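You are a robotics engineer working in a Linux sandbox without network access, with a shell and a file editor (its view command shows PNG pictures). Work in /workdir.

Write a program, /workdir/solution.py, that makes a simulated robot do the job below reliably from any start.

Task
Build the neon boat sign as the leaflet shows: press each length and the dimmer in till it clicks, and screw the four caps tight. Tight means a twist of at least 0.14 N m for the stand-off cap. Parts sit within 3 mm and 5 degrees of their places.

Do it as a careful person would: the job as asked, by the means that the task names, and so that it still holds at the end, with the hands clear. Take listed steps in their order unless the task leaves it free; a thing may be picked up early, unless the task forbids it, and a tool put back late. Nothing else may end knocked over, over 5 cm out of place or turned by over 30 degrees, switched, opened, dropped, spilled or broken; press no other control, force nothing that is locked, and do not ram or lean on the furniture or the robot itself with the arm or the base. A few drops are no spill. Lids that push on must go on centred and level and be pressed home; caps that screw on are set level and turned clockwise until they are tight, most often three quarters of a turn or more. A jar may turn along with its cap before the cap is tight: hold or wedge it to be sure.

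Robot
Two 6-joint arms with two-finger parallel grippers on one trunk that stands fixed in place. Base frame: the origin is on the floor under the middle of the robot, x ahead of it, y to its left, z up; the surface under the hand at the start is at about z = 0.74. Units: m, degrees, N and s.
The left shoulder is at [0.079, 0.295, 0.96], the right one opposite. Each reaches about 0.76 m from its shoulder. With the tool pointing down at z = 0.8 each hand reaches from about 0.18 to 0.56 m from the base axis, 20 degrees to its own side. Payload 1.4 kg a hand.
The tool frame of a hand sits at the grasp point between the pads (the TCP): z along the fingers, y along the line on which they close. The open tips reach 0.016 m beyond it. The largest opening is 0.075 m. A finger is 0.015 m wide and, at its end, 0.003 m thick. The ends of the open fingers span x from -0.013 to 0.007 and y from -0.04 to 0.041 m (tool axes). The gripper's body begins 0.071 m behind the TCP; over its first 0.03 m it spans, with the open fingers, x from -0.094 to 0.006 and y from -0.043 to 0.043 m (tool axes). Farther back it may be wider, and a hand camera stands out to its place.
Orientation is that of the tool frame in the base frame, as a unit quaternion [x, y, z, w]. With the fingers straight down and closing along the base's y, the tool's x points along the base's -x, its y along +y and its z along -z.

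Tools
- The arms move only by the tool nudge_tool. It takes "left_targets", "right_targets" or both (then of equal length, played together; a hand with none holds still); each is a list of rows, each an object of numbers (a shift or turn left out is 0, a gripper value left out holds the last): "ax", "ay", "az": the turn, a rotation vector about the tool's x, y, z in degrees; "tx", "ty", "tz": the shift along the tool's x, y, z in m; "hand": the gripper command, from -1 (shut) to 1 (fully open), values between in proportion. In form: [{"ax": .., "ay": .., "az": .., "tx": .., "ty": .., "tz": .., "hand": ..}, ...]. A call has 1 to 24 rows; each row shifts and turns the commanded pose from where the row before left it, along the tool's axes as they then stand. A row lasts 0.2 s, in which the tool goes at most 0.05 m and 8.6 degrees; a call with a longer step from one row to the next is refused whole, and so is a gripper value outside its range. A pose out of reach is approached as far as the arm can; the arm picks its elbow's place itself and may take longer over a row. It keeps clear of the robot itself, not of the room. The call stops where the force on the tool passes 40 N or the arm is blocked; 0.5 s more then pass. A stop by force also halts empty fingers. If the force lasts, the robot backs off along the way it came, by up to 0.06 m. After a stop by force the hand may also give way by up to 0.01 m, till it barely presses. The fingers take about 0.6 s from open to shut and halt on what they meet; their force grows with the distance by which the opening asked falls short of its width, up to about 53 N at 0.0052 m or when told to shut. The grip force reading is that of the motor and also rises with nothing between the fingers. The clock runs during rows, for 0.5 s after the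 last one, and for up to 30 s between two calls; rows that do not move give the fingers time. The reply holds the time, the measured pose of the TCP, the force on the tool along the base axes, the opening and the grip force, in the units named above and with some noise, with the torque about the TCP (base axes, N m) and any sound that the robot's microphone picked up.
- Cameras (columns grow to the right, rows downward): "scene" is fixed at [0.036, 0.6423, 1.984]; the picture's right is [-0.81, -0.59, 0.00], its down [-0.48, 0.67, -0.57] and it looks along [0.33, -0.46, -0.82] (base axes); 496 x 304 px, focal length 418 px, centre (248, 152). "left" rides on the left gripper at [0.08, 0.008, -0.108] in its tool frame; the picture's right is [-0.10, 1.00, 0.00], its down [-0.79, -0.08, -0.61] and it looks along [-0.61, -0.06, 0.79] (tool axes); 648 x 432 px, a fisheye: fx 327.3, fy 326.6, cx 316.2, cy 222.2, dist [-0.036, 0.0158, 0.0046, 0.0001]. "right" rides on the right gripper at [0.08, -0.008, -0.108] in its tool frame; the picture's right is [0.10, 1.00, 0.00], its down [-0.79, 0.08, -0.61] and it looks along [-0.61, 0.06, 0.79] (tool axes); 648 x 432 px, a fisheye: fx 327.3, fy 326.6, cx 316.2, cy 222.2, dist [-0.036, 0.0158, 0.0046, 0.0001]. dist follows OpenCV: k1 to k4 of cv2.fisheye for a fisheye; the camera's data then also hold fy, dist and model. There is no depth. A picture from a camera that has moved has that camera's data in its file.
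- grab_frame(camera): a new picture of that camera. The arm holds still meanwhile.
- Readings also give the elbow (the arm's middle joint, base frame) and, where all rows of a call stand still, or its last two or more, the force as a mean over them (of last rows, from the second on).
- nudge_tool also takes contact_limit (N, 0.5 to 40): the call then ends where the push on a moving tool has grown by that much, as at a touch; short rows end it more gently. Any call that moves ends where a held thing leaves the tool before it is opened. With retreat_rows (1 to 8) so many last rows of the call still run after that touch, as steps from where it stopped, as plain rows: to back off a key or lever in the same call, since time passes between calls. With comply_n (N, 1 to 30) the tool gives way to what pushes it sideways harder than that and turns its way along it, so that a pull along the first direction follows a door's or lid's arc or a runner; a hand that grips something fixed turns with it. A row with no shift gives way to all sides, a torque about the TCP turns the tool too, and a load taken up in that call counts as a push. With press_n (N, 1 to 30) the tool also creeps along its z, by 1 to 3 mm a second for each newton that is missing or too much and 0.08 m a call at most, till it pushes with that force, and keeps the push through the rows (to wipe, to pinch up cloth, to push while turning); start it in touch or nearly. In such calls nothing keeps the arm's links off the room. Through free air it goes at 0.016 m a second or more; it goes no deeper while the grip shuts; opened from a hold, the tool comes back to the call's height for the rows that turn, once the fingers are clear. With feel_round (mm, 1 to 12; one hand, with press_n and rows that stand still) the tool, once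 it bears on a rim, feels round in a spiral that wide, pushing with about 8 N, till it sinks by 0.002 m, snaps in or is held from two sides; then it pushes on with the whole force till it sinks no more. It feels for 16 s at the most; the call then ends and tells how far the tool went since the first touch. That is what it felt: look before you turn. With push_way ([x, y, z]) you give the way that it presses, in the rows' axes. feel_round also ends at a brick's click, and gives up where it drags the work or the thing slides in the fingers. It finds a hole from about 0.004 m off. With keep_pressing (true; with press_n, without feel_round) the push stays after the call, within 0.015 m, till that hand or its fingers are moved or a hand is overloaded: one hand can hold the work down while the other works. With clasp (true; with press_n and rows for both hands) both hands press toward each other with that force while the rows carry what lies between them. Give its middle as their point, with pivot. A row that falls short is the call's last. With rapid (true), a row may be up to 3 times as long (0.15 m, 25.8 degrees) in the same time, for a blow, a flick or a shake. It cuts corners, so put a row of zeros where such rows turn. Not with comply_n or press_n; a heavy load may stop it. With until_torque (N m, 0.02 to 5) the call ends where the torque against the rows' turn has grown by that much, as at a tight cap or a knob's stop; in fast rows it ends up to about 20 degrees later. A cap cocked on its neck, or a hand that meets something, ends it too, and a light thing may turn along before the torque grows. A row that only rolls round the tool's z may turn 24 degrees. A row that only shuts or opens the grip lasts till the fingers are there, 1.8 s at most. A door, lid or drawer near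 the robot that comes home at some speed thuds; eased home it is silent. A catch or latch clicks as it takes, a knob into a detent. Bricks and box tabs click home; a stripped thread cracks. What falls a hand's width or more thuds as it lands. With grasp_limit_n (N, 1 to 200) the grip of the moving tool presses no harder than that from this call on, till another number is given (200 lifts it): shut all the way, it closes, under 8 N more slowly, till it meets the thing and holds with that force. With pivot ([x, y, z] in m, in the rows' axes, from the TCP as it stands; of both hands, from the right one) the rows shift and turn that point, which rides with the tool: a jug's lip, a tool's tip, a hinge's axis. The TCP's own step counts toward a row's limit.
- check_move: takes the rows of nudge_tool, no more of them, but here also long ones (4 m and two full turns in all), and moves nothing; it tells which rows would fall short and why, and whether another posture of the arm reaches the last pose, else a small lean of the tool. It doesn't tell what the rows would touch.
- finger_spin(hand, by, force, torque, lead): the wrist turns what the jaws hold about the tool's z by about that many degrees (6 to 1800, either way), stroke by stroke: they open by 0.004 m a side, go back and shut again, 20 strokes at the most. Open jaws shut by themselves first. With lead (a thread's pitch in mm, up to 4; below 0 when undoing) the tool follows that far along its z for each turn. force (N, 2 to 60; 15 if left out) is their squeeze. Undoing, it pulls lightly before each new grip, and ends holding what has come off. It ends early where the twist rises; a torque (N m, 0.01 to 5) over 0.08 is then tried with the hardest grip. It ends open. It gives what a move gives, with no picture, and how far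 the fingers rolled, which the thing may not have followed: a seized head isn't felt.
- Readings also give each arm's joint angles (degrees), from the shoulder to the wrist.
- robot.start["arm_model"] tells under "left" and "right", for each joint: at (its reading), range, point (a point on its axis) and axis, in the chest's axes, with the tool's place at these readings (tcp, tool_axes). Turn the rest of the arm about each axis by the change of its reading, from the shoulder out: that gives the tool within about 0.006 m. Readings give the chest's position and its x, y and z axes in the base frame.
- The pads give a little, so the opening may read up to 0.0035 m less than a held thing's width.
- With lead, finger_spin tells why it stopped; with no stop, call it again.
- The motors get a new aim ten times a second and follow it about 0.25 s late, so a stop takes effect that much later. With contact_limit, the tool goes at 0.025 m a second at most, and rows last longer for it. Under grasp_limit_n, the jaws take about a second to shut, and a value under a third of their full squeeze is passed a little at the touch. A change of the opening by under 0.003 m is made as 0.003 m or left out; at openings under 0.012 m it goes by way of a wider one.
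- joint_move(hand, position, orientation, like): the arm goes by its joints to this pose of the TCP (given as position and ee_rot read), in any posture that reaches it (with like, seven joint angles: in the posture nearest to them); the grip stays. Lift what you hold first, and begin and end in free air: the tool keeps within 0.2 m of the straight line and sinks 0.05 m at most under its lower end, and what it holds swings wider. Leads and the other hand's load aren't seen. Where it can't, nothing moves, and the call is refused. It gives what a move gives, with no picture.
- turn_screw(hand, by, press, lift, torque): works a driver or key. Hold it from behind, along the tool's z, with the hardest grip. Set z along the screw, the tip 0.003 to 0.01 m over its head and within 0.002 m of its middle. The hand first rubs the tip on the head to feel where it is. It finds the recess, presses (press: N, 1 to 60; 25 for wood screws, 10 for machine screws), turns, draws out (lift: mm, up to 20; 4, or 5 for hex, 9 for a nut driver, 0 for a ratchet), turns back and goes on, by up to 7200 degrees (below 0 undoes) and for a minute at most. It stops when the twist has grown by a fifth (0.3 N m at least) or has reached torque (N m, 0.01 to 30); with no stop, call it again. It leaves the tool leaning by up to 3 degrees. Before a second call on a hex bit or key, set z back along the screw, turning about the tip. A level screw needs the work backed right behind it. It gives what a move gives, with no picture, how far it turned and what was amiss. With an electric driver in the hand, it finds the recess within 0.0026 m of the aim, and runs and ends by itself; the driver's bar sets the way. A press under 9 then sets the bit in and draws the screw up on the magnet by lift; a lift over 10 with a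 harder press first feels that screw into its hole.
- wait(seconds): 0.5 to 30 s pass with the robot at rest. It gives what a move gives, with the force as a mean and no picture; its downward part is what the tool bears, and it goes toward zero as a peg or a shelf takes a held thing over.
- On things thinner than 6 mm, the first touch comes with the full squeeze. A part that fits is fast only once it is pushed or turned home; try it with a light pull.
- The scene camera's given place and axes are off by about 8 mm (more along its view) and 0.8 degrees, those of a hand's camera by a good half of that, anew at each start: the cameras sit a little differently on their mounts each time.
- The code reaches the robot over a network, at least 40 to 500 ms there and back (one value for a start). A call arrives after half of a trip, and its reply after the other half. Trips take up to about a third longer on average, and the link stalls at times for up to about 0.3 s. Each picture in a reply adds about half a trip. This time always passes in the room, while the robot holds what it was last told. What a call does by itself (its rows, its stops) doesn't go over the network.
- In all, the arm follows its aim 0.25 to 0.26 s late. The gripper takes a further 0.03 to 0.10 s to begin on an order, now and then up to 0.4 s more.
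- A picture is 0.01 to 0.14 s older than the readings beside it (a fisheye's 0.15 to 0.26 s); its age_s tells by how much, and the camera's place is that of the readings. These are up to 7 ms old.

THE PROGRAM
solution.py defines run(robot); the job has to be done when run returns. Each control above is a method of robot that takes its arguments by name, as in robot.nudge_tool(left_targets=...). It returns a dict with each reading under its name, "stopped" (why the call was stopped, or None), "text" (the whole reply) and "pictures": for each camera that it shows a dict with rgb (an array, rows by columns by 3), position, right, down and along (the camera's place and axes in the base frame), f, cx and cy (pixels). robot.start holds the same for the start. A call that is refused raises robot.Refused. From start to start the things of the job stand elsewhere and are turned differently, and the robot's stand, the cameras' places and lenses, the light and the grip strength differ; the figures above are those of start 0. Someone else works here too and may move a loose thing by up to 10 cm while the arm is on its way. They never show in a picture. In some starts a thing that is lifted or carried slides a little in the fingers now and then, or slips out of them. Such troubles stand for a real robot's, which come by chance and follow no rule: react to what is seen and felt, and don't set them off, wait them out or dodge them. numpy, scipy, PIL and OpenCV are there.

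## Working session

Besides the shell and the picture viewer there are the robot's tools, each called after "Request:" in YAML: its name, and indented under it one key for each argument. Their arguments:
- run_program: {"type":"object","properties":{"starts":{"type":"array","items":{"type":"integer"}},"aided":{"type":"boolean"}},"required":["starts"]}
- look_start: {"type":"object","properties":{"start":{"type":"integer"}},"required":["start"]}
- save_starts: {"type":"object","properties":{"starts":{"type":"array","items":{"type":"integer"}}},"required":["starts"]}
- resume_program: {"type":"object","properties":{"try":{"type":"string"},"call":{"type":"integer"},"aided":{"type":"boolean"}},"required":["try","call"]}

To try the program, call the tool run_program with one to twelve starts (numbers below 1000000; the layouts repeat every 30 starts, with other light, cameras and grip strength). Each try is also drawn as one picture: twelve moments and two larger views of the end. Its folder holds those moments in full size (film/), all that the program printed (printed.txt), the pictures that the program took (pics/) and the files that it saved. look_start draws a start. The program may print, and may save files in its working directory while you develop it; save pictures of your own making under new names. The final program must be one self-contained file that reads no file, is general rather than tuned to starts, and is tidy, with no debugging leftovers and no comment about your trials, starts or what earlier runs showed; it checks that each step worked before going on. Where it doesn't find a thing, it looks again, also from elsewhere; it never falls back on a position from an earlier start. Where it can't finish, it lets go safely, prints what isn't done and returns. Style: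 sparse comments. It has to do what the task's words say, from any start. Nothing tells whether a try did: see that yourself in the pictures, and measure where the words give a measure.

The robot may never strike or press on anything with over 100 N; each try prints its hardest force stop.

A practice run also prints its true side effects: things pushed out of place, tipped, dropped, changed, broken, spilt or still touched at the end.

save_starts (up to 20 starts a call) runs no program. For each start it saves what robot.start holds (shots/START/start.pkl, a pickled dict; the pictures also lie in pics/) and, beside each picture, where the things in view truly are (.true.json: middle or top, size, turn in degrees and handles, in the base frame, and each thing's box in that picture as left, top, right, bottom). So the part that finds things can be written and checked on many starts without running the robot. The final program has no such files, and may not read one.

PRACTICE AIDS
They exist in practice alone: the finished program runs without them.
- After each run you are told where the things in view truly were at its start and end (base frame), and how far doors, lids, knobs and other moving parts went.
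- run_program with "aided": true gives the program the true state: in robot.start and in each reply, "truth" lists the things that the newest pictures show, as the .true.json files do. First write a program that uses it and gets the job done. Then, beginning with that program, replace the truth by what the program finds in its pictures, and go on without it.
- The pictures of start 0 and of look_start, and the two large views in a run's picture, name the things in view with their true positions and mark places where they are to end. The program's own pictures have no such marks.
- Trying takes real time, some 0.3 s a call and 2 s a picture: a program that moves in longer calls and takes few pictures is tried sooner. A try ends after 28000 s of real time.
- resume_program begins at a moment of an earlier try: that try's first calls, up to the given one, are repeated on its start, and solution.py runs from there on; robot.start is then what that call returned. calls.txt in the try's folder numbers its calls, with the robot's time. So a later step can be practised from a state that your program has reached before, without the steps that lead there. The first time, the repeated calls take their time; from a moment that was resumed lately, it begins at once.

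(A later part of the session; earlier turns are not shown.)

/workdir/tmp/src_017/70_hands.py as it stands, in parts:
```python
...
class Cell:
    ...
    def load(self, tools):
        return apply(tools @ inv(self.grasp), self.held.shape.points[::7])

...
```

```bash
cd /workdir; cat src/60_plan.py src/50_bench.py
```

```text
# ---------------------------------------------------------------- planning grasps

PITCHES = (-30, -15, 0, 12, 24, 33, 41, 47, 52)
PAD = np.array([(x, 0, z) for x, z in grid(np.arange(-20, 6.5, 0.5), np.arange(0, 16.1, 0.5)) if x > -4.5 - 0.9 * (16 - z)]) * MM
GAP = 0.0045  # between an open finger and the part
HOVER = 0.04
DRAG = np.array([0, 0.026, -0.007])  # rolls a length from its side onto its foot


class Grasps:
    """Tool poses in a part's frame, before and after the fingers have squared it up, with openings and costs."""

    def __init__(self, shape, askew=False):
        rolls, skews = ((0, -10, 10, -20, 20), (0, -16, 16, -30, 30)) if askew else ((0,), (0,))
        if len(shape.line) == 1:
            sites, headings, skews = np.zeros((15, 3)), np.arange(0, 180, 12), (0,)
        else:
            line = resample(shape.line, 0.002)
            picks = np.unique(np.linspace(2, len(line) - 3, min(len(line) - 4, 25)).round().astype(int))
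            sites, headings = line[picks], np.degrees(np.arctan2(*tangents(line)[picks, 1::-1].T))
        tips = (0.0025, 0.0058) if shape.name != 'cap' and shape.radius < 0.04 else (0.0025,)
        site, about, pitch, roll, skew, tip = grid(range(len(sites)), (0, 180), PITCHES, rolls, skews, tips).T
        self.sites, headings, slant = sites[site.astype(int)], headings[site.astype(int)], np.sin(np.radians(abs(roll)))
        self.opening = (shape.width + 0.011 * np.sin(np.radians(abs(skew)))) / np.cos(np.radians(skew)) + 2 * GAP
        tip = np.maximum(tip, 0.0012 + ((self.opening - shape.width) / 2 + 0.0027) * slant)
        middles = {}
        for angle in PITCHES:
            pad = PAD @ (turn(1, -angle) @ DOWN).T
            middles[angle] = pad[pad[:, 2] < pad[:, 2].min() + 0.0065, 0].mean(), pad[:, 2].min()
        ahead, lowest = np.array([middles[angle] for angle in pitch]).T
        rise = (tip + shape.width / 2 * slant - 0.007) / np.cos(np.radians(roll)) - lowest
        centre = pose(turn(2, headings), self.sites + 0.007 * UP)
        hand = pose(turn(2, about)) @ pose(turn(1, -pitch) @ DOWN, np.c_[-ahead, 0 * rise, rise])
        self.tools, self.squared = centre @ pose(turn(2, skew) @ turn(0, roll)) @ hand, centre @ hand
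        off_centre = norm(self.sites - shape.line.mean(0))
        self.cost = (((pitch - 5) / 38) ** 2 + 2 * (pitch > 50) + (tip > 0.0055) + (skew / 14) ** 2 + (roll / 9) ** 2
                     + (off_centre / 0.06) ** 2 + grip_flaws(shape, self.sites))


def grip_flaws(shape, sites):
    """Costs for gripping in a tight bend or at the very end."""
    if len(shape.line) == 1:
        return 0
    line = resample(shape.line, 0.002)
    near = norm(sites[:, None] - line) < 0.008
    along = tangents(line)
    bend = np.array([angle_between(along[n][0], along[n][-1]) for n in near])
    return (bend / 40) ** 2 + 0.25 * (8 - near.sum(1)).clip(0) ** 1.5


grasps_for = functools.cache(Grasps)


@functools.cache
def touches_for(shape):
    """Poses in which the shut fingertips lie on a length's upper side, near its foot, and leave it room to roll."""
    heading, pitch, along = grid(np.arange(0, 360, 15), PITCHES, (-0.3, 0, 0.3)).T
    rot = turn(2, heading) @ turn(1, -pitch) @ DOWN
    points = apply(pose(rot), fingers(0))
    flat, early, late = (points @ turn(0, -angle)[:, 2] for angle in (0, 20, 60))
    rows, corner = np.arange(len(rot)), early.argmin(1)
    clear = (flat.min(1) > flat[rows, corner] - 0.001) & (late.min(1) > late[rows, corner] - 0.001)
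    tools = pose(rot, along[:, None] * shape.line[-1] + (0, 0.0035, 0.012) - points[rows, corner])
    return tools[clear], (((pitch - 5) / 38) ** 2 + 2 * abs(along))[clear]


@functools.cache
def pokes(opening):
    """Poses in which the fingertips stand about the origin; open ones stand on the x axis."""
    heading, pitch = grid((90, 270) if opening else np.arange(0, 360, 15), PITCHES).T
    rot = turn(2, heading) @ turn(1, -pitch) @ DOWN
    lowest = [p[p[:, 2] < p[:, 2].min() + 0.0005].mean(0) for p in apply(pose(rot), fingers(opening))]
    return pose(rot, -np.array(lowest)), (pitch / 30) ** 2


def ways_to_press(place):
    """Openings, and frames on a part's top, for pressing it from above: with a finger at each clip, or with both at one point."""
    shape = place.shape
    a, b = place.clips if len(place.clips) == 2 else 0.72 * shape.line[[0, -1], :2]
    middle = shape.line[norm(shape.line[:, :2] - (a + b) / 2).argmin(), :2]
    ways = [(min(norm(b - a) - 0.003, WIDE_OPEN), (a + b) / 2), *[(0, middle)] * int(norm(middle - (a + b) / 2) < 0.005), (0, a), (0, b)]
    return [(opening, flat_pose(*at, shape.height, np.degrees(np.arctan2(*(b - a)[::-1])))) for opening, at in ways]


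def weakness(arm, tools, wanted):
    """A cost for poses in which the arm cannot press hard."""
    cost, slants = np.zeros(wanted.shape), grid(*[(-0.25, 0, 0.25)] * 2, (-1,))
    most = arm.pushes(arm.sagged_joints(tools[wanted]), tools[wanted][:, :3, 3], slants)[1].max(-1)
    cost[wanted] = ((30 - most).clip(0) / 7) ** 2
    return cost


def strain(arm, tools, lift=HOVER):
    """A cost for joints near their limits, at the poses or above them; infinite out of reach."""
    cost = 0
    for q in (arm.sagged_joints(tools), arm.sagged_joints(shifted(tools, lift * UP))):
        margin = np.nan_to_num(np.minimum(q - arm.low, arm.high - q), nan=-1)
        near = np.sum((1 - margin / (12, 12, 22, 12, 12, 12)).clip(0) ** 2, -1)
        cost = np.maximum(cost, np.where(margin.min(-1) > 3, 4 * near + (q[..., 5] / 130) ** 2, np.inf))
    return cost


def clearances(relief, arm, tools, openings, wanted):
    """The hand's clearance at the wanted poses, each with its opening."""
    room = np.full(wanted.shape, -1.0)
    openings = np.broadcast_to(openings, wanted.shape)
    for opening in np.unique(openings[wanted]):
        chosen = wanted & (openings == opening)
        room[chosen] = relief.clearance(arm, tools[chosen], opening)
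    return room


def rate(relief, arm, tools, openings):
    cost = strain(arm, tools)
    return np.where(clearances(relief, arm, tools, openings, np.isfinite(cost)) > 0.0005, cost, np.inf)


def rate_seats(bench, relief, arm, place, holds):
    """For tool poses in the part's frame: the cost of seating it, the part's pose there, and how far short of home it stays."""
    shape = place.shape
    yaw, lean = grid(shape.turns, (0, -5, 5, -10, 10, -16, 16, -23, 23) if shape.on_side else (0,)).T
    slope = np.sin(np.radians(lean))
    seats = bench.board @ place.seat @ pose(turn(2, yaw)) @ pose(turn(0, lean), np.c_[0 * slope, 3 * slope, 6 * abs(slope)] * MM)
    tools = seats @ holds[:, None]
    cost = strain(arm, tools) + 0.8 * (lean != 0) + (lean / 9) ** 2
    room = np.minimum(*(clearances(relief, arm, tools, shape.width + gap, np.isfinite(cost)) for gap in (0, 0.006)))
    short = (0.0008 - room).clip(0)
    cost = np.where(short < 0.0075, cost + (short > 0) + (short / 0.004) ** 2 + weakness(arm, tools, short < 0.0075), np.inf)
    best = cost.argmin(1)
    rows = np.arange(len(holds))
    return cost[rows, best], seats[best], short[rows, best]


def lever(place, sites):
    """How far a grip lies from the line between the clips."""
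    return norm(sites[:, None, :2] - np.linspace(place.clips[0], place.clips[-1], 7)[2:-2]).min(1)


def diverse(cost, grasps, count):
    """Indices of cheap grasps that differ from one another."""
    chosen, cost = [], cost.copy()
    while len(chosen) < count and np.isfinite(cost.min()):
        chosen.append(cost.argmin())
        alike = np.einsum('ij,nij->n', grasps.tools[chosen[-1], :3, :3], grasps.tools[:, :3, :3]) > 2.9
        cost[alike] += 1.5
        cost[chosen[-1]] = np.inf
    return chosen


def set_down(shape, hold):
    """The tool's pose, from a spot on the table, at which the held part or a finger meets the table."""
    points = np.r_[shape.points, apply(hold, fingers(shape.width + 0.003))]
    return shifted(hold, -points[:, 2].min() * UP)


class Move:
    """What an arm is to do with a loose part: 'seat' it, 'roll' it onto its foot, or 'carry' it to a spot on the table."""

    def __init__(self, kind, cost, arm, thing, hold, squared=None, opening=0, spot=None):
        self.kind, self.cost, self.arm, self.thing = kind, cost, arm, thing
        self.hold, self.squared, self.opening, self.spot = hold, squared, opening, spot


def cheapest(moves):
    return min((move for move in moves if move and np.isfinite(move.cost)), key=lambda move: move.cost, default=None)


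class Planner:
    """Plans the next move that brings a loose part to its place."""

    def __init__(self, bench, arms, thing, place, failed=()):
        self.bench, self.arms, self.thing, self.place, self.failed = bench, arms, thing, place, failed
        self.relief, self.emptied = Relief(bench), Relief(bench, thing)
        self.final = grasps_for(place.shape)
        self.seat_costs = {arm: self.final.cost + self.seating(arm) for arm in arms}

    def seating(self, arm):
        cost = rate_seats(self.bench, self.relief, arm, self.place, self.final.tools)[0]
        return cost + (lever(self.place, self.final.sites) / 0.025) ** 2

    def repeats(self, arm, holds):
        """A cost for holds like those that have failed."""
        gaps = [untwist(inv(move.hold) @ holds) / np.repeat((0.02, 0.4), 3) for move in self.failed if move.arm is arm]
        return sum(1.5 * np.exp(-norm(gap) ** 2) for gap in gaps)

    def best(self):
        if self.thing.shape is not self.place.shape:
            return self.roll(self.thing.pose) or self.carry(False)
        direct = None if is_raised(self.thing.pose) else cheapest(map(self.direct, self.arms))
        if direct and direct.cost < min(cost.min() for cost in self.seat_costs.values()) + 3.5:
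            return direct
        return cheapest([direct, self.carry(True)]) or self.carry(False)

    def direct(self, arm):
        cost = rate(self.relief, arm, self.thing.pose @ self.final.tools, self.final.opening)
        cost += self.seat_costs[arm] + self.repeats(arm, self.final.tools)
        best = cost.argmin()
        return Move('seat', cost[best], arm, self.thing, self.final.tools[best], self.final.squared[best], self.final.opening[best])

    def roll(self, lies):
        shape = self.thing.shape
        swept = apply(lies, shape.line[:, None] + np.outer(np.arange(0, 0.026, 0.004), (0, 1, 0)))
        if self.emptied.room_below(self.emptied.fine, swept.reshape(-1, 3)) < -0.002 or not self.bench.is_on_table(swept):
            return None
        holds, cost = touches_for(shape)
        tools = lies @ np.array([shifted(holds, t * DRAG) for t in (0, 0.5, 1, 1.2)])
        costs = {arm: cost + rate(self.emptied, arm, tools, 0).max(0) + self.repeats(arm, holds) for arm in self.arms}
        return cheapest(Move('roll', c.min(), arm, self.thing, holds[c.argmin()]) for arm, c in costs.items())

    def carry(self, last):
        """A move on the table: the last one before seating, or else one toward a handier spot."""
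        shape, (spots, crowded) = self.thing.shape, self.bench.free_spots(self.thing.shape, self.thing)
        finals = [(arm, i) for arm in self.arms for i in diverse(self.seat_costs[arm], self.final, 4)]
        if not finals or not len(spots):
            return None
        if last:
            after = np.array([self.seat_costs[arm][i] + strain(arm, spots @ self.final.tools[i]) for arm, i in finals])
        else:
            root = arm_root(min(finals, key=lambda f: self.seat_costs[f[0]][f[1]])[0].hand)
            after = (abs(norm(spots[:, :2, 3] - root[:2]) - 0.36)[None] / 0.05) ** 1.5
        worth = after.min(0) + crowded + 2 * norm(spots[:, :2, 3] - self.thing.pose[:2, 3])
        order = np.argsort(worth)[:np.isfinite(worth).sum()]
        spots, worth, follow = spots[order], worth[order], after.argmin(0)[order]
        grasps, options = grasps_for(shape, True), []
        for arm in self.arms:
            picks = rate(self.relief, arm, self.thing.pose @ grasps.tools, grasps.opening)
            picks += grasps.cost + self.repeats(arm, grasps.tools)
            for index in diverse(picks, grasps, 4):
                hold = set_down(shape, grasps.squared[index])
                cost = picks[index] + worth + strain(arm, spots @ hold)
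                options += [(cost[s], arm, index, hold, s) for s in np.argsort(cost)[:150] if np.isfinite(cost[s])]
        for cost, arm, index, hold, s in sorted(options, key=lambda o: o[0]):
            checks = [(arm, hold)] + [(a, self.final.tools[i]) for a, i in finals[follow[s]:follow[s] + last]]
            if (all(self.emptied.clearance(a, shifted(spots[s] @ h, MM * UP), shape.width + 0.01) > 0 for a, h in checks)
                    and (shape is shape.upright or self.roll(spots[s]))):
                return Move('carry', cost + 2.5, arm, self.thing, grasps.tools[index], grasps.squared[index],
                            grasps.opening[index], spots[s])
        return None
# ---------------------------------------------------------------- the bench: what lies where, and where there is room

ROBOT_FRONT = 0.15


def hand_points():
    """Points along a finger's edges, and points on the rest of the hand."""
    front, back = FINGER_RINGS[:3, 1], FINGER_RINGS[:3, 2]
    rails = [*FINGER_RINGS[:3].swapaxes(0, 1), (2 * front + back) / 3, (front + 2 * back) / 3]
    edges = np.concatenate([resample(rail[i:i + 2], step) for rail in rails for i, step in ((0, 0.003), (1, 0.007))])
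    body = [grid(np.linspace(-0.094, 0.008, 7), np.linspace(-0.045, 0.045, 6), (-0.071, -0.105)),
            grid(np.linspace(-0.052, 0.008, 4), (-0.04, 0.04), (-0.05,)),
            grid((-0.085, -0.005), (-0.04, 0.04), (-0.14, -0.2)),
            grid((0.03, 0.05), (-0.01, 0.01), (-0.11,))]
    return edges, np.concatenate(body)


FINGER_POINTS, BODY_POINTS = hand_points()
CAMERA_POINTS = grid((-0.015, 0.015), (-0.015, 0.015), (-0.026, 0.002))
KNOB = turn(2, np.arange(0, 360, 30)) @ (0.009, 0, 0.022)


def fingers(opening):
    return np.concatenate([finger(FINGER_POINTS, side, opening) for side in (1, -1)])


def fixtures(place):
    """Footprints, in the part's frame, of the clips, stops or stud at a place."""
    shape = place.shape
    if shape.name == 'cap':
        return [grid((-0.003, 0.003), (-0.003, 0.003), (0,))]
    line, along = shape.line, tangents(shape.line)
    spots = [(line[0] - 0.002 * along[0], along[0], 0.001, 0.004), (line[-1] + 0.002 * along[-1], along[-1], 0.001, 0.004)]
    for clip in place.clips:
        way = along[norm(line[:, :2] - clip).argmin()]
        spots += [(np.r_[clip, 0] + side * (shape.width / 2 + 0.0018) * np.cross(UP, way), way, 0.004, 0.0012) for side in (1, -1)]
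    return [at + grid((-long, long), (-wide, wide)) @ np.array([way, np.cross(UP, way)]) for at, way, long, wide in spots]


class Relief:
    """The heights of all that stands on the table, a millimetre to the cell."""

    def __init__(self, bench, without=None):
        self.fine = cv2.resize(bench.clutter(), None, fx=3, fy=3, interpolation=cv2.INTER_NEAREST)
        layers = [(BOARD_Z, apply(bench.board, grid(*np.outer(BOARD_HALF, (-1, 1)), (0,))))]
        solids = [(t.pose, t.shape) for t in bench.things if t is not without]
        for place in bench.places:
            seat = bench.board @ place.seat
            layers += [(BOARD_Z + CLIP_HEIGHT, apply(seat, outline)) for outline in fixtures(place)]
            solids += [(seat, place.shape)] * (place.state != 'empty')
        for frame, shape in solids:
            rings = apply(frame, shape.rings)
            layers += [(rings[..., 2].max(), np.concatenate(pair)) for pair in zip(rings, rings[1:])]
            if shape.name == 'dimmer':
                layers.append((apply(frame, KNOB)[:, 2].max(), apply(frame, KNOB)))
        for top, outline in sorted(layers, key=lambda layer: layer[0]):
            cv2.fillConvexPoly(self.fine, cv2.convexHull(self.cells(outline)), float(top))
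        self.fine = cv2.dilate(self.fine, np.ones((3, 3), np.uint8))
        self.coarse = cv2.dilate(self.fine, np.ones((19, 19), np.uint8))

    def cells(self, points):
        cells = np.rint((points[..., :2] - (TABLE[:2, 3] - TABLE_HALF)) / MM + 1).astype(np.int32)
        return np.clip(cells, 0, np.array(self.fine.shape[::-1], np.int32) - 1)

    def room_below(self, layer, points):
        cells = self.cells(points)
        return (points[..., 2] - layer[cells[..., 1], cells[..., 0]]).min(-1)

    def clearance(self, arm, tools, opening):
        """How far the hand could sink from each pose; negative where it would touch something."""
        body = apply(tools, np.r_[BODY_POINTS, apply(arm.mount, CAMERA_POINTS)])
        tips = apply(tools, fingers(opening))
        room = np.minimum(self.room_below(self.fine, tips), self.room_below(self.coarse, body) - 0.005)
        return np.where(np.any((body[..., 0] < ROBOT_FRONT) & (body[..., 2] < 0.92), -1), -1.0, room)


class Bench:
    def __init__(self, calibration):
        self.calibration, self.places, self.things = calibration, make_places(), []
        self.cells = apply(TABLE, plane_points(TABLE_HALF, CELL))
        self.bare, self.open, self.pale = (np.zeros(self.cells.shape[:2], bool) for _ in range(3))

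    @property
    def board(self):
        return self.calibration.board

    def off_board(self, points):
        return (abs(apply(inv(self.board), points)[..., :2]) - BOARD_HALF).max(-1)

    def is_on_table(self, points):
        cells = np.rint((points[..., :2] - TABLE[:2, 3] + TABLE_HALF) / CELL).astype(int)
        table = (self.bare | self.near_things(0.015)) & (self.off_board(self.cells) > 0)
        return table[cells[..., 1].clip(0, len(table) - 1), cells[..., 0].clip(0, table.shape[1] - 1)].mean() > 0.95

    def near(self, things, radius):
        near = np.zeros(self.bare.shape, np.uint8)
        for thing in things:
            line = np.rint((apply(inv(TABLE) @ thing.pose, thing.shape.line)[:, :2] + TABLE_HALF) / CELL).astype(np.int32)
            cv2.polylines(near, [np.r_[line, line[-1:]]], False, 1, int((2 * radius + thing.shape.width) / CELL))
        return near > 0

    def near_things(self, radius, without=None):
        return self.near([thing for thing in self.things if thing is not without], radius)

    def remove(self, thing):
        self.bare |= self.near_things(0.008) & ~self.near_things(0.008, thing)
        self.open |= self.near_things(0.02) & ~self.near_things(0.02, thing)
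        self.things.remove(thing)

    def note(self, picture, stray=None):
        """Takes in what a picture shows of the table and of the parts on it, and of a stray part on the board."""
        at, clear = top_view(picture, 0)
        bare, floor, pale = (sample(picture.mask(colour), at) * clear > 0.9 for colour in ('table', 'floor', 'grey'))
        self.bare, self.open, self.pale = self.bare | bare, self.open | bare | floor, self.pale | pale
        for thing in [t for t in self.things if is_gone(picture, t)]:
            self.remove(thing)
        found = find_parts(picture, list({p.shape: 0 for p in self.places}), self.off_board(self.cells) < 0.003)
        if stray and not any(t.shape.upright is stray and self.off_board(t.pose[:3, 3]) < 0.04 for t in found):
            placed = [Thing(p.shape, self.board @ p.seat) for p in self.places if p.state != 'empty' and tint(p.shape) == tint(stray)]
            found += find_parts(picture, [stray], (self.off_board(self.cells) > 0.03) | self.near(placed, 0.004), STRAY_Z)
        for new in found:
            same = [t for t in self.things if overlap(t, new)]
            if all(new.distance < t.distance + 0.03 for t in same):
                new.misfits = [place for t in same for place in t.misfits]
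                self.things = [t for t in self.things if t not in same] + [new]

    def clutter(self):
        """Heights for what is neither table nor part: small things are low, large ones may be tall."""
        unknown = np.uint8(~self.open & ~self.near_things(0.02) & (self.off_board(self.cells) > 0.035))
        unknown &= cv2.dilate(np.uint8(self.pale & ~self.open), disc(10))
        large = cv2.dilate(cv2.morphologyEx(unknown, cv2.MORPH_OPEN, disc(8)), disc(8)) & unknown & (self.cells[..., 0] > 0.55)
        return np.float32(TABLE_Z + 0.02 * cv2.morphologyEx(unknown, cv2.MORPH_OPEN, disc(1)) + 0.25 * large)

    def free_spots(self, shape, thing=None):
        """Poses on the table with room around the part, and a cost for those with little."""
        free = (self.bare | self.near_things(0.006)) & ~self.near_things(0.003, thing) & (self.off_board(self.cells) > 0)
        room = cv2.distanceTransform(cv2.morphologyEx(np.uint8(free), cv2.MORPH_CLOSE, disc(1)), cv2.DIST_L2, 3) * CELL
        cells = np.argwhere(room[::8, ::8] > 0.02)[:, ::-1] * 8
        yaws = [0] if shape.name == 'cap' else np.arange(0, 360, 30)
        at, yaw = np.repeat(cells * CELL - TABLE_HALF, len(yaws), 0), np.tile(yaws, len(cells))
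        local = flat_pose(*at.T, 0, yaw)
        line = np.rint((apply(local, shape.line)[..., :2] + TABLE_HALF) / CELL).astype(int)
        least = room[line[..., 1].clip(0, room.shape[0] - 1), line[..., 0].clip(0, room.shape[1] - 1)].min(1) - shape.width / 2
        keep = (least > (0.021 if shape is not shape.upright else 0.016)) & (local[:, 0, 3] + TABLE[0, 3] < 0.68)
        return TABLE @ local[keep], (0.05 - least[keep]).clip(0) ** 2 * 1200


def is_gone(picture, thing):
    at = picture.pixels(thing.pose, thing.shape.line[None] + 0.008 * UP)
    near = norm(thing.pose[:3, 3] - picture.camera[:3, 3]) < max(thing.distance + 0.05, 0.3)
    return near and (sample(cv2.erode(picture.mask('table'), disc(4)) * picture.clear, at) > 0.9).mean() > 0.4


def overlap(a, b):
    return norm(apply(a.pose, a.shape.line)[:, None] - apply(b.pose, b.shape.line)).min() < 0.011
```

```bash
cd /workdir; cat dev/x10.py; cat dev/harness.py
```

```text
class Enough(Exception): pass
_adv=Job.advance
def advance(job,places):
    if job.robot.time>job.limit or open('log.txt').read().count('TROUBLE')>8: raise Enough
    if job.only_roll and all(t.shape is t.shape.upright for t in job.bench.things if t.shape.upright is places[0].shape): raise Lost('rolled')
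    checkpoint(job,'c%d'%job.robot.count)
    _adv(job,places)
Job.advance=advance
def probe(job,arm,board,place,tools,opening):
    job.probes+=1
    for force,steps in ((24,9),(200,9))[:job.probes]:
        arm.settle(board@tools[0],ABOUT_CAP,1,3);arm.grip(0,grasp_limit_n=force);start=arm.tool;axis=board@place.seat;arm.sound=''
        log('  PROBE',force,arm.reply[arm.hand+'_grip_force'],arm.width)
        q0=arm.q;way=np.sign(arm.joints(axis@pose(turn(2,-10))@inv(axis)@start)-q0)
        for k in range(1,steps+1):
            try: arm.send([arm.joints(axis@pose(turn(2,-1.5*k))@inv(axis)@start)+arm.lead(q0,way)]*2)
            except Trouble as t: log('   stop',t);break
            log('   cmd %.1f got %.1f'%(1.5*k,-yaw_of(arm.tool@inv(start))),'M',arm.reply[arm.hand+'_moment'],'F',arm.force,'crack' in arm.sound)
        arm.grip(opening);b=job.sight(arm,board);log('  after probe',cap_height(job,b,place),'board yaw %.2f'%(yaw_of(b)-yaw_of(board)));board=b
@guarded
def run(robot):
    key=round(robot.start['left_position'][0],4);log('key',key)
    robot=Spy(robot);job=Job(robot);job.survey();checkpoint(job,'survey');job.limit=640;job.probes=0
    log([(t.shape.name,t.pose[:2,3].round(3).tolist()) for t in job.bench.things])
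    G=groups(job)
    studs=sorted(G[-1],key=lambda p:(job.bench.board@p.seat)[0,3]+.1*(job.bench.board@p.seat)[1,3])
    try:
        job.only_roll=True
        for i in (10,9,4,2,3,7):
            if job.robot.time<190: job.fill(G[i])
        job.only_roll=False
        job.fill(studs[3:]);job.fill(studs[1:2]);job.fill(studs[2:3])
    except Enough: pass
import pickle,os,time,traceback,re
np.set_printoptions(precision=2,suppress=True,linewidth=200)
LOG=open('log.txt','w');SHOTS=[];LAST=[];CALLS=[]
S6=np.array([1000,1000,1000,57.3,57.3,57.3])
def log(*a): print(*a,file=LOG,flush=True)
class Spy:
    def __init__(s,robot,count=0): s._r=robot;s.start=robot.start;s.Refused=robot.Refused;s.count=count;s.truth=robot.start.get('truth');s.time=robot.start.get('time_s',0)
    def __getattr__(s,name):
        f=getattr(s._r,name)
        def call(**k):
            try: r=f(**k)
            except s.Refused as e: log('  REFUSED',name,str(e)[:300]);raise
            s.count+=1;s.time=r.get('time_s',s.time)
            if r.get('pictures'): s.truth=r.get('truth')
            CALLS.append((s.count,name,k,{a:b for a,b in r.items() if a not in('pictures','truth')}))
            extra=[l for l in r['text'].splitlines() if not re.match(r'(time_s|left_|right_|chest|right joints|left joints|stops so far)',l)]
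            if extra and name!='grab_frame': log('  #%d %s: %s'%(s.count,name,' | '.join(extra)[:400]))
            return r
        return call
_look=Arm.look
def look(arm):
    p=_look(arm);p.number=len(SHOTS);LAST[:]=[p]
    SHOTS.append(dict(call=arm.robot.count,hand=arm.hand,q=p.q,tool=p.tool,mount=p.mount,gain=arm.gain,width=arm.width,truth=arm.robot.truth,force=arm.force));return p
Arm.look=look
class _P(pickle.Pickler):
    def persistent_id(s,o):
        if isinstance(o,Spy): return 'robot'
        if isinstance(o,type) and globals().get(o.__name__) is o and o.__module__==Arm.__module__: return 'class '+o.__name__
def checkpoint(w,tag,*more):
    with open('ck_%s.pkl'%tag,'wb') as f: _P(f).dump((w.robot.count,w,more))
    log('checkpoint',tag,'call',w.robot.count,'t',w.robot.time)
def restore(robot,path):
    spy=Spy(robot) if robot else None
    class U(pickle.Unpickler):
        def persistent_load(s,i): return spy if i=='robot' else globals()[i[6:]]
    count,w,more=U(open(path,'rb')).load()
    if spy: spy.count=count
    return (w,*more)
def true_of(robot,name):
    t=robot.truth;t=t['things'] if isinstance(t,dict) else t or []
    return [(x['centre'],x['yaw'],x.get('tilt')) for x in t if name in x['name']]
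def guarded(f):
    def run(robot):
        pickle.dump({k:v for k,v in robot.start.items() if k!='pictures'},open('start.pkl','wb'))
        try: f(robot)
        except Exception: s=traceback.format_exc();log(s);print(s[-600:])
        finally: pickle.dump((SHOTS,CALLS),open('calls.pkl','wb'))
    return run
def cap_height(job,board,place):
    p=LAST[0];g=board@place.seat;f=fit_shape([p],place.shape,g,(.0002,.0002,.004,1,1,1),(8,5,3,3))
    return 'pic %d h %.1f (%.2f)'%(p.number,1000*(inv(g)@f.pose)[2,3],f.share)
def probe(*a): pass
def groups(job):
    out={}
    for p in job.bench.places: out.setdefault(p.shape,[]).append(p)
    return list(out.values())
```

```bash
cd /workdir/runs; ls 018_start3; for s in 3 6 0; do echo == $s; grep -E "^CAP|stroke|PROBE|cmd|after probe|stop|TROUBLE|crack" 018_start$s/log.txt | cut -c1-210 | grep -v "does not lie" | head -70; done
```

```text
calls.pkl
calls.txt
ck_c104.pkl
ck_c116.pkl
ck_c119.pkl
ck_c136.pkl
ck_c203.pkl
ck_c235.pkl
ck_c53.pkl
ck_c67.pkl
ck_c80.pkl
ck_c92.pkl
ck_survey.pkl
film
film.png
log.txt
pics
printed.txt
solution.py
start.pkl
== 3
TROUBLE the long gleam rests on another side than expected 
CAP right [-0.16  0.12] stroke 135.0 tilt 24 open 0.046 t 243.7 call 136
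  stroke 135 False sum 0 pic 52 h 1.8 (0.71) miss [1.7  1.13 3.56] [-1.24 -0.04  0.67] w 24.2 F [-10.8  -8.7   0.6] M [0.12, -0.03, 0.09] board [ 421.38 -202.53] -92.0 t 266.5
  stroke 134 False sum 135 pic 53 h 1.5 (0.73) miss [1.74 0.42 1.21] [1.74 0.42 1.21] w 23.9 F [-11.5  -8.4   0.8] M [0.06, 0.11, 0.1] board [ 421.78 -202.32] -91.9 t 285.1
  stroke 134 False sum 269 pic 54 h 1.2 (0.75) miss [-1.78 -0.19  0.03] [-1.78 -0.19  0.03] w 24.2 F [-6.4 -5.2  2. ] M [0.01, 0.08, 0.12] board [ 421.72 -202.38] -91.9 t 304.0
  stroke 135 False sum 403 pic 55 h 0.8 (0.73) miss [ 0.75 -0.24  0.11] [ 0.75 -0.24  0.11] w 23.7 F [-2.2 -3.   2.5] M [0.14, -0.06, 0.09] board [ 421.87 -202.33] -91.9 t 322.4
  stroke 135 False sum 538 pic 56 h 0.4 (0.73) miss [-1.35 -0.38 -0.34] [-1.35 -0.38 -0.34] w 24.1 F [-3.8 -3.1  3.4] M [0.06, 0.05, 0.1] board [ 422.19 -202.27] -91.9 t 340.7
  stroke 135 False sum 673 pic 57 h 0.0 (0.75) miss [-0.37  0.03 -0.21] [-0.37  0.03 -0.21] w 23.7 F [-11.3  -7.8   1.3] M [0.01, 0.16, 0.1] board [ 421.58 -202.37] -92.0 t 358.4
  stroke 135 False sum 807 pic 58 h -0.3 (0.79) miss [ 0.41 -1.34 -2.09] [ 0.41 -1.34 -2.09] w 24.1 F [-10.9  -8.5   1. ] M [0.16, -0.08, 0.09] board [ 421.9  -202.03] -92.0 t 376.5
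  #180 nudge_tool: stopped in row 21 (right hand): the torque grew by the amount asked; the commanded pose is now the measured one
  stroke 132 True sum 942 pic 59 h -0.7 (0.75) miss [-0.07 -0.11  0.33] [-0.07 -0.11  0.33] w 23.8 F [-0.3  0.5  0.3] M [0.07, -0.01, 0.01] board [ 422.09 -202.27] -91.9 t 394.4
  #186 nudge_tool: stopped in row 3 (right hand): the torque grew by the amount asked; the commanded pose is now the measured one
  stroke 7 True sum 1074 pic 60 h -1.1 (0.77) miss [0.11 1.04 0.17] [0.11 1.04 0.17] w 23.7 F [-10.9  -3.6   0.4] M [0.03, -0.08, -0.34] board [ 421.94 -202.26] -92.0 t 406.6
  PROBE 24 22.0 0.0239
   cmd 1.5 got 1.2 M [-0.06, 0.22, 0.2] F [13.   4.5  0. ] False
   cmd 3.0 got 2.4 M [0.01, 0.16, 0.22] F [11.6  4.  -0.3] False
   cmd 4.5 got 3.8 M [-0.01, 0.26, 0.27] F [9.7 2.  0.4] False
   cmd 6.0 got 4.9 M [-0.02, 0.17, 0.32] F [12.6  4.4 -0.1] False
   cmd 7.5 got 6.4 M [-0.01, 0.16, 0.37] F [12.3  4.6  0. ] False
   cmd 9.0 got 7.8 M [-0.04, 0.08, 0.36] F [11.5  5.   0.7] False
   cmd 10.5 got 9.3 M [0.03, 0.11, 0.38] F [12.7  4.4  0.3] False
   cmd 12.0 got 10.8 M [0.04, 0.19, 0.35] F [12.6  4.3 -0.4] False
   cmd 13.5 got 11.9 M [-0.05, 0.18, 0.4] F [ 7.5  2.1 -1. ] False
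  after probe pic 61 h -1.2 (0.90) board yaw -0.01
CAP right [-0.16 -0.12] stroke 142.5 tilt 0 open 0.038000000000000006 t 477.4 call 235
  stroke 142 False sum 0 pic 73 h 1.5 (0.90) miss [ 0.21 -0.48 -0.4 ] [ 0.21 -0.48 -0.4 ] w 24.1 F [4.9 3.6 0.2] M [-0.06, -0.05, 0.11] board [ 421.12 -201.64] -91.8 t 494.1
  stroke 142 False sum 142 pic 74 h 1.1 (0.90) miss [ 2.4  -0.9   1.33] [ 2.4  -0.9   1.33] w 24.2 F [5.7 3.4 0.5] M [0.0, 0.01, 0.13] board [ 421.25 -202.25] -91.9 t 510.0
  stroke 143 False sum 284 pic 75 h 0.7 (0.92) miss [ 1.87 -1.18  0.73] [ 1.87 -1.18  0.73] w 23.7 F [ 3.3  3.9 -0.5] M [-0.22, 0.09, 0.13] board [ 420.73 -202.08] -91.8 t 527.0
  stroke 143 False sum 427 pic 76 h 0.4 (0.90) miss [-1.09 -0.76 -0.16] [-1.09 -0.76 -0.16] w 23.9 F [4.9 4.3 0.1] M [-0.1, 0.13, 0.16] board [ 420.75 -202.5 ] -91.9 t 543.7
  stroke 143 False sum 569 pic 77 h 0.0 (0.87) miss [ 0.71 -0.36 -0.3 ] [ 0.71 -0.36 -0.3 ] w 24.1 F [ 4.8  4.2 -0.4] M [-0.19, 0.16, 0.1] board [ 420.61 -202.35] -91.9 t 560.5
  stroke 142 False sum 712 pic 78 h -0.5 (0.90) miss [0.45 0.27 0.5 ] [0.45 0.27 0.5 ] w 24.2 F [3.7 4.8 0.5] M [0.07, -0.04, 0.1] board [ 420.75 -202.28] -91.8 t 576.8
  stroke 142 False sum 854 pic 79 h -0.7 (0.94) miss [-0.75  1.15 -0.82] [-0.75  1.15 -0.82] w 23.8 F [5.4 5.  0.6] M [-0.32, 0.11, 0.08] board [ 420.54 -202.79] -91.9 t 593.7
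  #279 nudge_tool: stopped in row 13 (right hand): the torque grew by the amount asked; the commanded pose is now the measured one
  stroke 81 True sum 996 pic 80 h -1.0 (0.88) miss [ 0.2  -0.77  0.55] [ 0.2  -0.77  0.55] w 23.8 F [-1.   1.7  0.7] M [-0.22, -0.03, -0.25] board [ 420.39 -202.74] -91.8 t 607.5
  #285 nudge_tool: stopped in row 6 (right hand): the torque grew by the amount asked; the commanded pose is now the measured one
  stroke 20 True sum 1077 pic 81 h -1.4 (0.90) miss [-0.51 -1.29  0.23] [-0.51 -1.29  0.23] w 23.7 F [ 1.2  2.1 -0.8] M [0.03, 0.0, -0.24] board [ 420.38 -202.71] -91.9 t 618.8
  PROBE 24 22.9 0.0242
   cmd 1.5 got 0.4 M [0.09, -0.25, 0.28] F [-5.7 -5.6  0.9] False
   cmd 3.0 got 1.6 M [-0.05, 0.0, 0.26] F [-4.5 -4.9  0.2] False
   cmd 4.5 got 3.6 M [0.12, -0.11, 0.24] F [-4.6 -6.3  1. ] False
   cmd 6.0 got 4.3 M [-0.13, -0.02, 0.24] F [-3.3 -5.1 -0.1] False
   cmd 7.5 got 6.6 M [0.04, -0.07, 0.26] F [-5.2 -4.5  0.2] False
   cmd 9.0 got 8.0 M [-0.14, 0.0, 0.25] F [-2.8 -2.8  0. ] False
   cmd 10.5 got 9.5 M [0.04, -0.08, 0.22] F [-4.9 -6.   0.4] False
   cmd 12.0 got 11.2 M [0.04, -0.08, 0.19] F [-3.8 -4.9  0.2] False
   cmd 13.5 got 12.8 M [-0.01, -0.05, 0.17] F [-4.4 -5.2  0.9] False
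  after probe pic 82 h -1.3 (0.98) board yaw 0.14
  PROBE 200 59.1 0.0238
   cmd 1.5 got 0.3 M [0.23, -0.42, 0.37] F [-5.4 -6.3  0.8] False
   cmd 3.0 got 1.7 M [0.23, -0.43, 0.38] F [-5.3 -7.1  0. ] False
   cmd 4.5 got 2.1 M [0.21, -0.45, 0.52] F [-5.4 -6.1  0.1] False
   cmd 6.0 got 2.8 M [0.17, -0.24, 0.65] F [-4.7 -5.6  1.1] False
   cmd 7.5 got 4.2 M [0.16, -0.23, 0.62] F [-5.  -7.2  0.5] False
   cmd 9.0 got 5.6 M [0.0, -0.04, 0.6] F [-4.1 -4.6  1.6] False
   cmd 10.5 got 7.2 M [-0.04, -0.04, 0.54] F [-4.6 -5.2  0. ] False
   cmd 12.0 got 9.5 M [0.11, -0.18, 0.49] F [-4.7 -5.7  0.3] False
   cmd 13.5 got 11.0 M [-0.06, -0.02, 0.45] F [-3.7 -4.6  0.2] False
  after probe pic 83 h -1.2 (0.98) board yaw -0.07
== 6
TROUBLE the long gleam rests on another side than expected 
TROUBLE the long gleam rests on another side than expected 
TROUBLE the long gleam rests on another side than expected 
TROUBLE the cap does not go into its place 
TROUBLE the cap does not go into its place 
TROUBLE the cap does not go into its place 
CAP left [-0.16  0.12] stroke 142.5 tilt 24 open 0.042 t 480.8 call 353
  stroke 142 False sum 0 pic 115 h 1.8 (0.46) miss [0.91 0.51 2.63] [-1.71  0.39 -2.02] w 23.7 F [-15.    2.    1.7] M [0.07, -0.07, 0.11] board [453.91   5.55] -89.8 t 504.0
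  stroke 142 False sum 142 pic 116 h 1.4 (0.46) miss [ 1.03 -0.99  1.71] [ 1.03 -0.99  1.71] w 24.0 F [-13.6   0.6   1.6] M [0.12, 0.06, 0.09] board [453.62   4.81] -89.9 t 522.8
  stroke 142 False sum 284 pic 117 h 0.9 (0.50) miss [0.3  0.2  0.45] [0.3  0.2  0.45] w 24.3 F [-11.9   0.8   1.9] M [0.06, 0.02, 0.11] board [453.56   5.06] -89.9 t 541.4
  stroke 142 False sum 426 pic 118 h 0.5 (0.48) miss [0.49 0.3  1.2 ] [0.49 0.3  1.2 ] w 23.7 F [-13.4   1.    1.9] M [0.15, -0.08, 0.08] board [453.65   4.86] -89.9 t 558.4
  stroke 142 False sum 568 pic 119 h 0.2 (0.54) miss [ 1.05 -1.62  2.22] [ 1.05 -1.62  2.22] w 23.7 F [-13.4   1.7   1.8] M [0.06, -0.11, 0.1] board [453.66   4.91] -89.9 t 579.0
  stroke 142 False sum 711 pic 120 h -0.2 (0.52) miss [ 1.71 -0.82  1.07] [ 1.71 -0.82  1.07] w 24.3 F [-14.3   1.5   3.1] M [0.07, 0.04, 0.09] board [453.55   5.03] -89.9 t 595.4
  stroke 143 False sum 853 pic 121 h -0.6 (0.48) miss [1.38 0.33 2.99] [ 0.05  0.4  -1.31] w 24.3 F [-12.7   1.9   1.2] M [0.04, -0.09, 0.07] board [453.05   5.1 ] -89.8 t 618.0
  #408 nudge_tool: stopped in row 14 (left hand): the torque grew by the amount asked; the commanded pose is now the measured one
  stroke 84 True sum 995 pic 122 h -1.0 (0.48) miss [1.72 0.28 3.08] [ 0.41  0.17 -1.73] w 23.7 F [ 1.3 -0.5  1.7] M [-0.01, -0.01, -0.27] board [453.3    5.34] -89.8 t 636.1
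  #416 nudge_tool: stopped in row 3 (left hand): the torque grew by the amount asked; the commanded pose is now the measured one
  stroke 4 True sum 1080 pic 123 h -1.1 (0.50) miss [-2.99  0.34  3.14] [-1.18  1.03 -0.53] w 23.7 F [-13.    6.    0.2] M [-0.02, -0.01, -0.14] board [452.32   5.89] -89.6 t 648.7
  PROBE 24 22.3 0.0237
   cmd 1.5 got 0.6 M [0.16, 0.18, 0.3] F [12.9 -5.4 -1.2] False
   cmd 3.0 got 1.5 M [0.11, 0.06, 0.44] F [11.8 -6.4 -0.2] False
   cmd 4.5 got 3.1 M [0.07, 0.02, 0.4] F [11.2 -5.5 -0.6] False
   cmd 6.0 got 4.7 M [0.01, 0.07, 0.36] F [11.8 -4.3 -0.3] False
   cmd 7.5 got 6.2 M [0.04, 0.05, 0.38] F [11.7 -4.7  0.6] False
   cmd 9.0 got 7.7 M [0.11, 0.04, 0.29] F [12.  -4.2 -0.5] False
   cmd 10.5 got 9.3 M [0.05, 0.07, 0.33] F [11.2 -4.6 -1.4] False
   cmd 12.0 got 10.5 M [0.08, 0.04, 0.29] F [10.8 -4.9 -0.3] False
   cmd 13.5 got 12.3 M [0.04, 0.09, 0.3] F [11.2 -5.2 -0.6] False
  after probe pic 124 h -1.1 (0.52) board yaw 0.08
== 0
TROUBLE the short gleam rests on another side than expected 
TROUBLE the short gleam rests on another side than expected 
TROUBLE the short gleam rests on another side than expected 
  #112 nudge_tool: stopped in row 2 (right hand): the held thing left the tool; the commanded pose is now the measured one
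TROUBLE the fingers have missed the cap 
TROUBLE the cap has moved 
TROUBLE the fingers have missed the cap 
TROUBLE the cap has moved 
TROUBLE the cap has moved 
CAP left [-0.16  0.12] stroke 120.0 tilt 41 open 0.042 t 351.6 call 197
  stroke 119 False sum 0 pic 63 h 2.1 (0.30) miss [-6.04  3.82 -2.19] [-0.03  0.17 -0.94] w 23.8 F [-14.4   1.8   2. ] M [0.08, 0.05, 0.15] board [498.37 -50.07] -89.9 t 370.5
  stroke 119 False sum 119 pic 64 h 1.9 (0.33) miss [-1.71  0.01  1.67] [-1.71  0.01  1.67] w 23.8 F [-14.9   0.8   0.7] M [0.08, 0.13, 0.1] board [497.92 -49.83] -89.6 t 387.3
  stroke 119 False sum 238 pic 65 h 1.5 (0.35) miss [ 0.61 -0.23 -1.43] [ 0.61 -0.23 -1.43] w 23.8 F [-13.1   0.5   1.7] M [0.08, 0.16, 0.11] board [498.55 -49.78] -89.6 t 404.6
  stroke None False sum 357 pic 66 h 0.9 (0.32) miss [40.18 -9.07 -8.83] [ 38.99 -10.28  -8.56] w 0.0 F [-0.6  1.  -0.6] M [0.01, -0.03, -0.02] board [499.53 -49.81] -89.6 t 426.5
TROUBLE the cap is not on its stud 
```

```bash
cd /workdir/runs; sed -n '/^CAP left/,$p' 018_start0/log.txt | cut -c1-200 | head -30; python3 - <<'E'
import pickle,numpy as np
np.set_printoptions(precision=1,suppress=True,linewidth=200)
S,C=pickle.load(open('018_start0/calls.pkl','rb'))
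for n,name,k,r in C:
    if n>=212 and n<=228:
        print(n,name,len(k.get('left_targets',[])),[a for a in k if a!='left_targets'],r['time_s'],np.array(r['left_joint angles']),r.get('stopped'))
E
```

```text
CAP left [-0.16  0.12] stroke 120.0 tilt 41 open 0.042 t 351.6 call 197
  board 62 44 0.77 [ 1.54  1.72  2.46  0.21 -0.29 -0.02] sd [0.24 0.71 0.28]
  board 63 43 0.69 [-1.21 -2.25 -2.41 -0.35  0.11 -0.05] sd [0.23 1.01 0.31]
  stroke 119 False sum 0 pic 63 h 2.1 (0.30) miss [-6.04  3.82 -2.19] [-0.03  0.17 -0.94] w 23.8 F [-14.4   1.8   2. ] M [0.08, 0.05, 0.15] board [498.37 -50.07] -89.9 t 370.5
  board 64 46 0.75 [-0.24 -0.45  0.52 -0.07 -0.07  0.28] sd [0.28 0.97 0.31]
  stroke 119 False sum 119 pic 64 h 1.9 (0.33) miss [-1.71  0.01  1.67] [-1.71  0.01  1.67] w 23.8 F [-14.9   0.8   0.7] M [0.08, 0.13, 0.1] board [497.92 -49.83] -89.6 t 387.3
  board 65 45 0.73 [-0.04  0.63 -0.59  0.08  0.13  0.04] sd [0.27 0.88 0.32]
  stroke 119 False sum 238 pic 65 h 1.5 (0.35) miss [ 0.61 -0.23 -1.43] [ 0.61 -0.23 -1.43] w 23.8 F [-13.1   0.5   1.7] M [0.08, 0.16, 0.11] board [498.55 -49.78] -89.6 t 404.6
  ADRIFT [-1.28 -1.94  1.01 10.18  0.87  2.79]
  board 66 61 0.79 [ 0.03  0.98 -1.11  0.41 -0.27  0.03] sd [0.16 0.3  0.27]
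  stroke None False sum 357 pic 66 h 0.9 (0.32) miss [40.18 -9.07 -8.83] [ 38.99 -10.28  -8.56] w 0.0 F [-0.6  1.  -0.6] M [0.01, -0.03, -0.02] board [499.53 -49.81] -89.6 t 426.5
TROUBLE the cap is not on its stud 
212 nudge_tool 21 [] 393.8 [ 26.5  66.5   0.   48.9  42.7 124.9  58.3] NoneTraceback (most recent call last):
  File "<stdin>", line 6, in <module>
KeyError: 'time_s'
```

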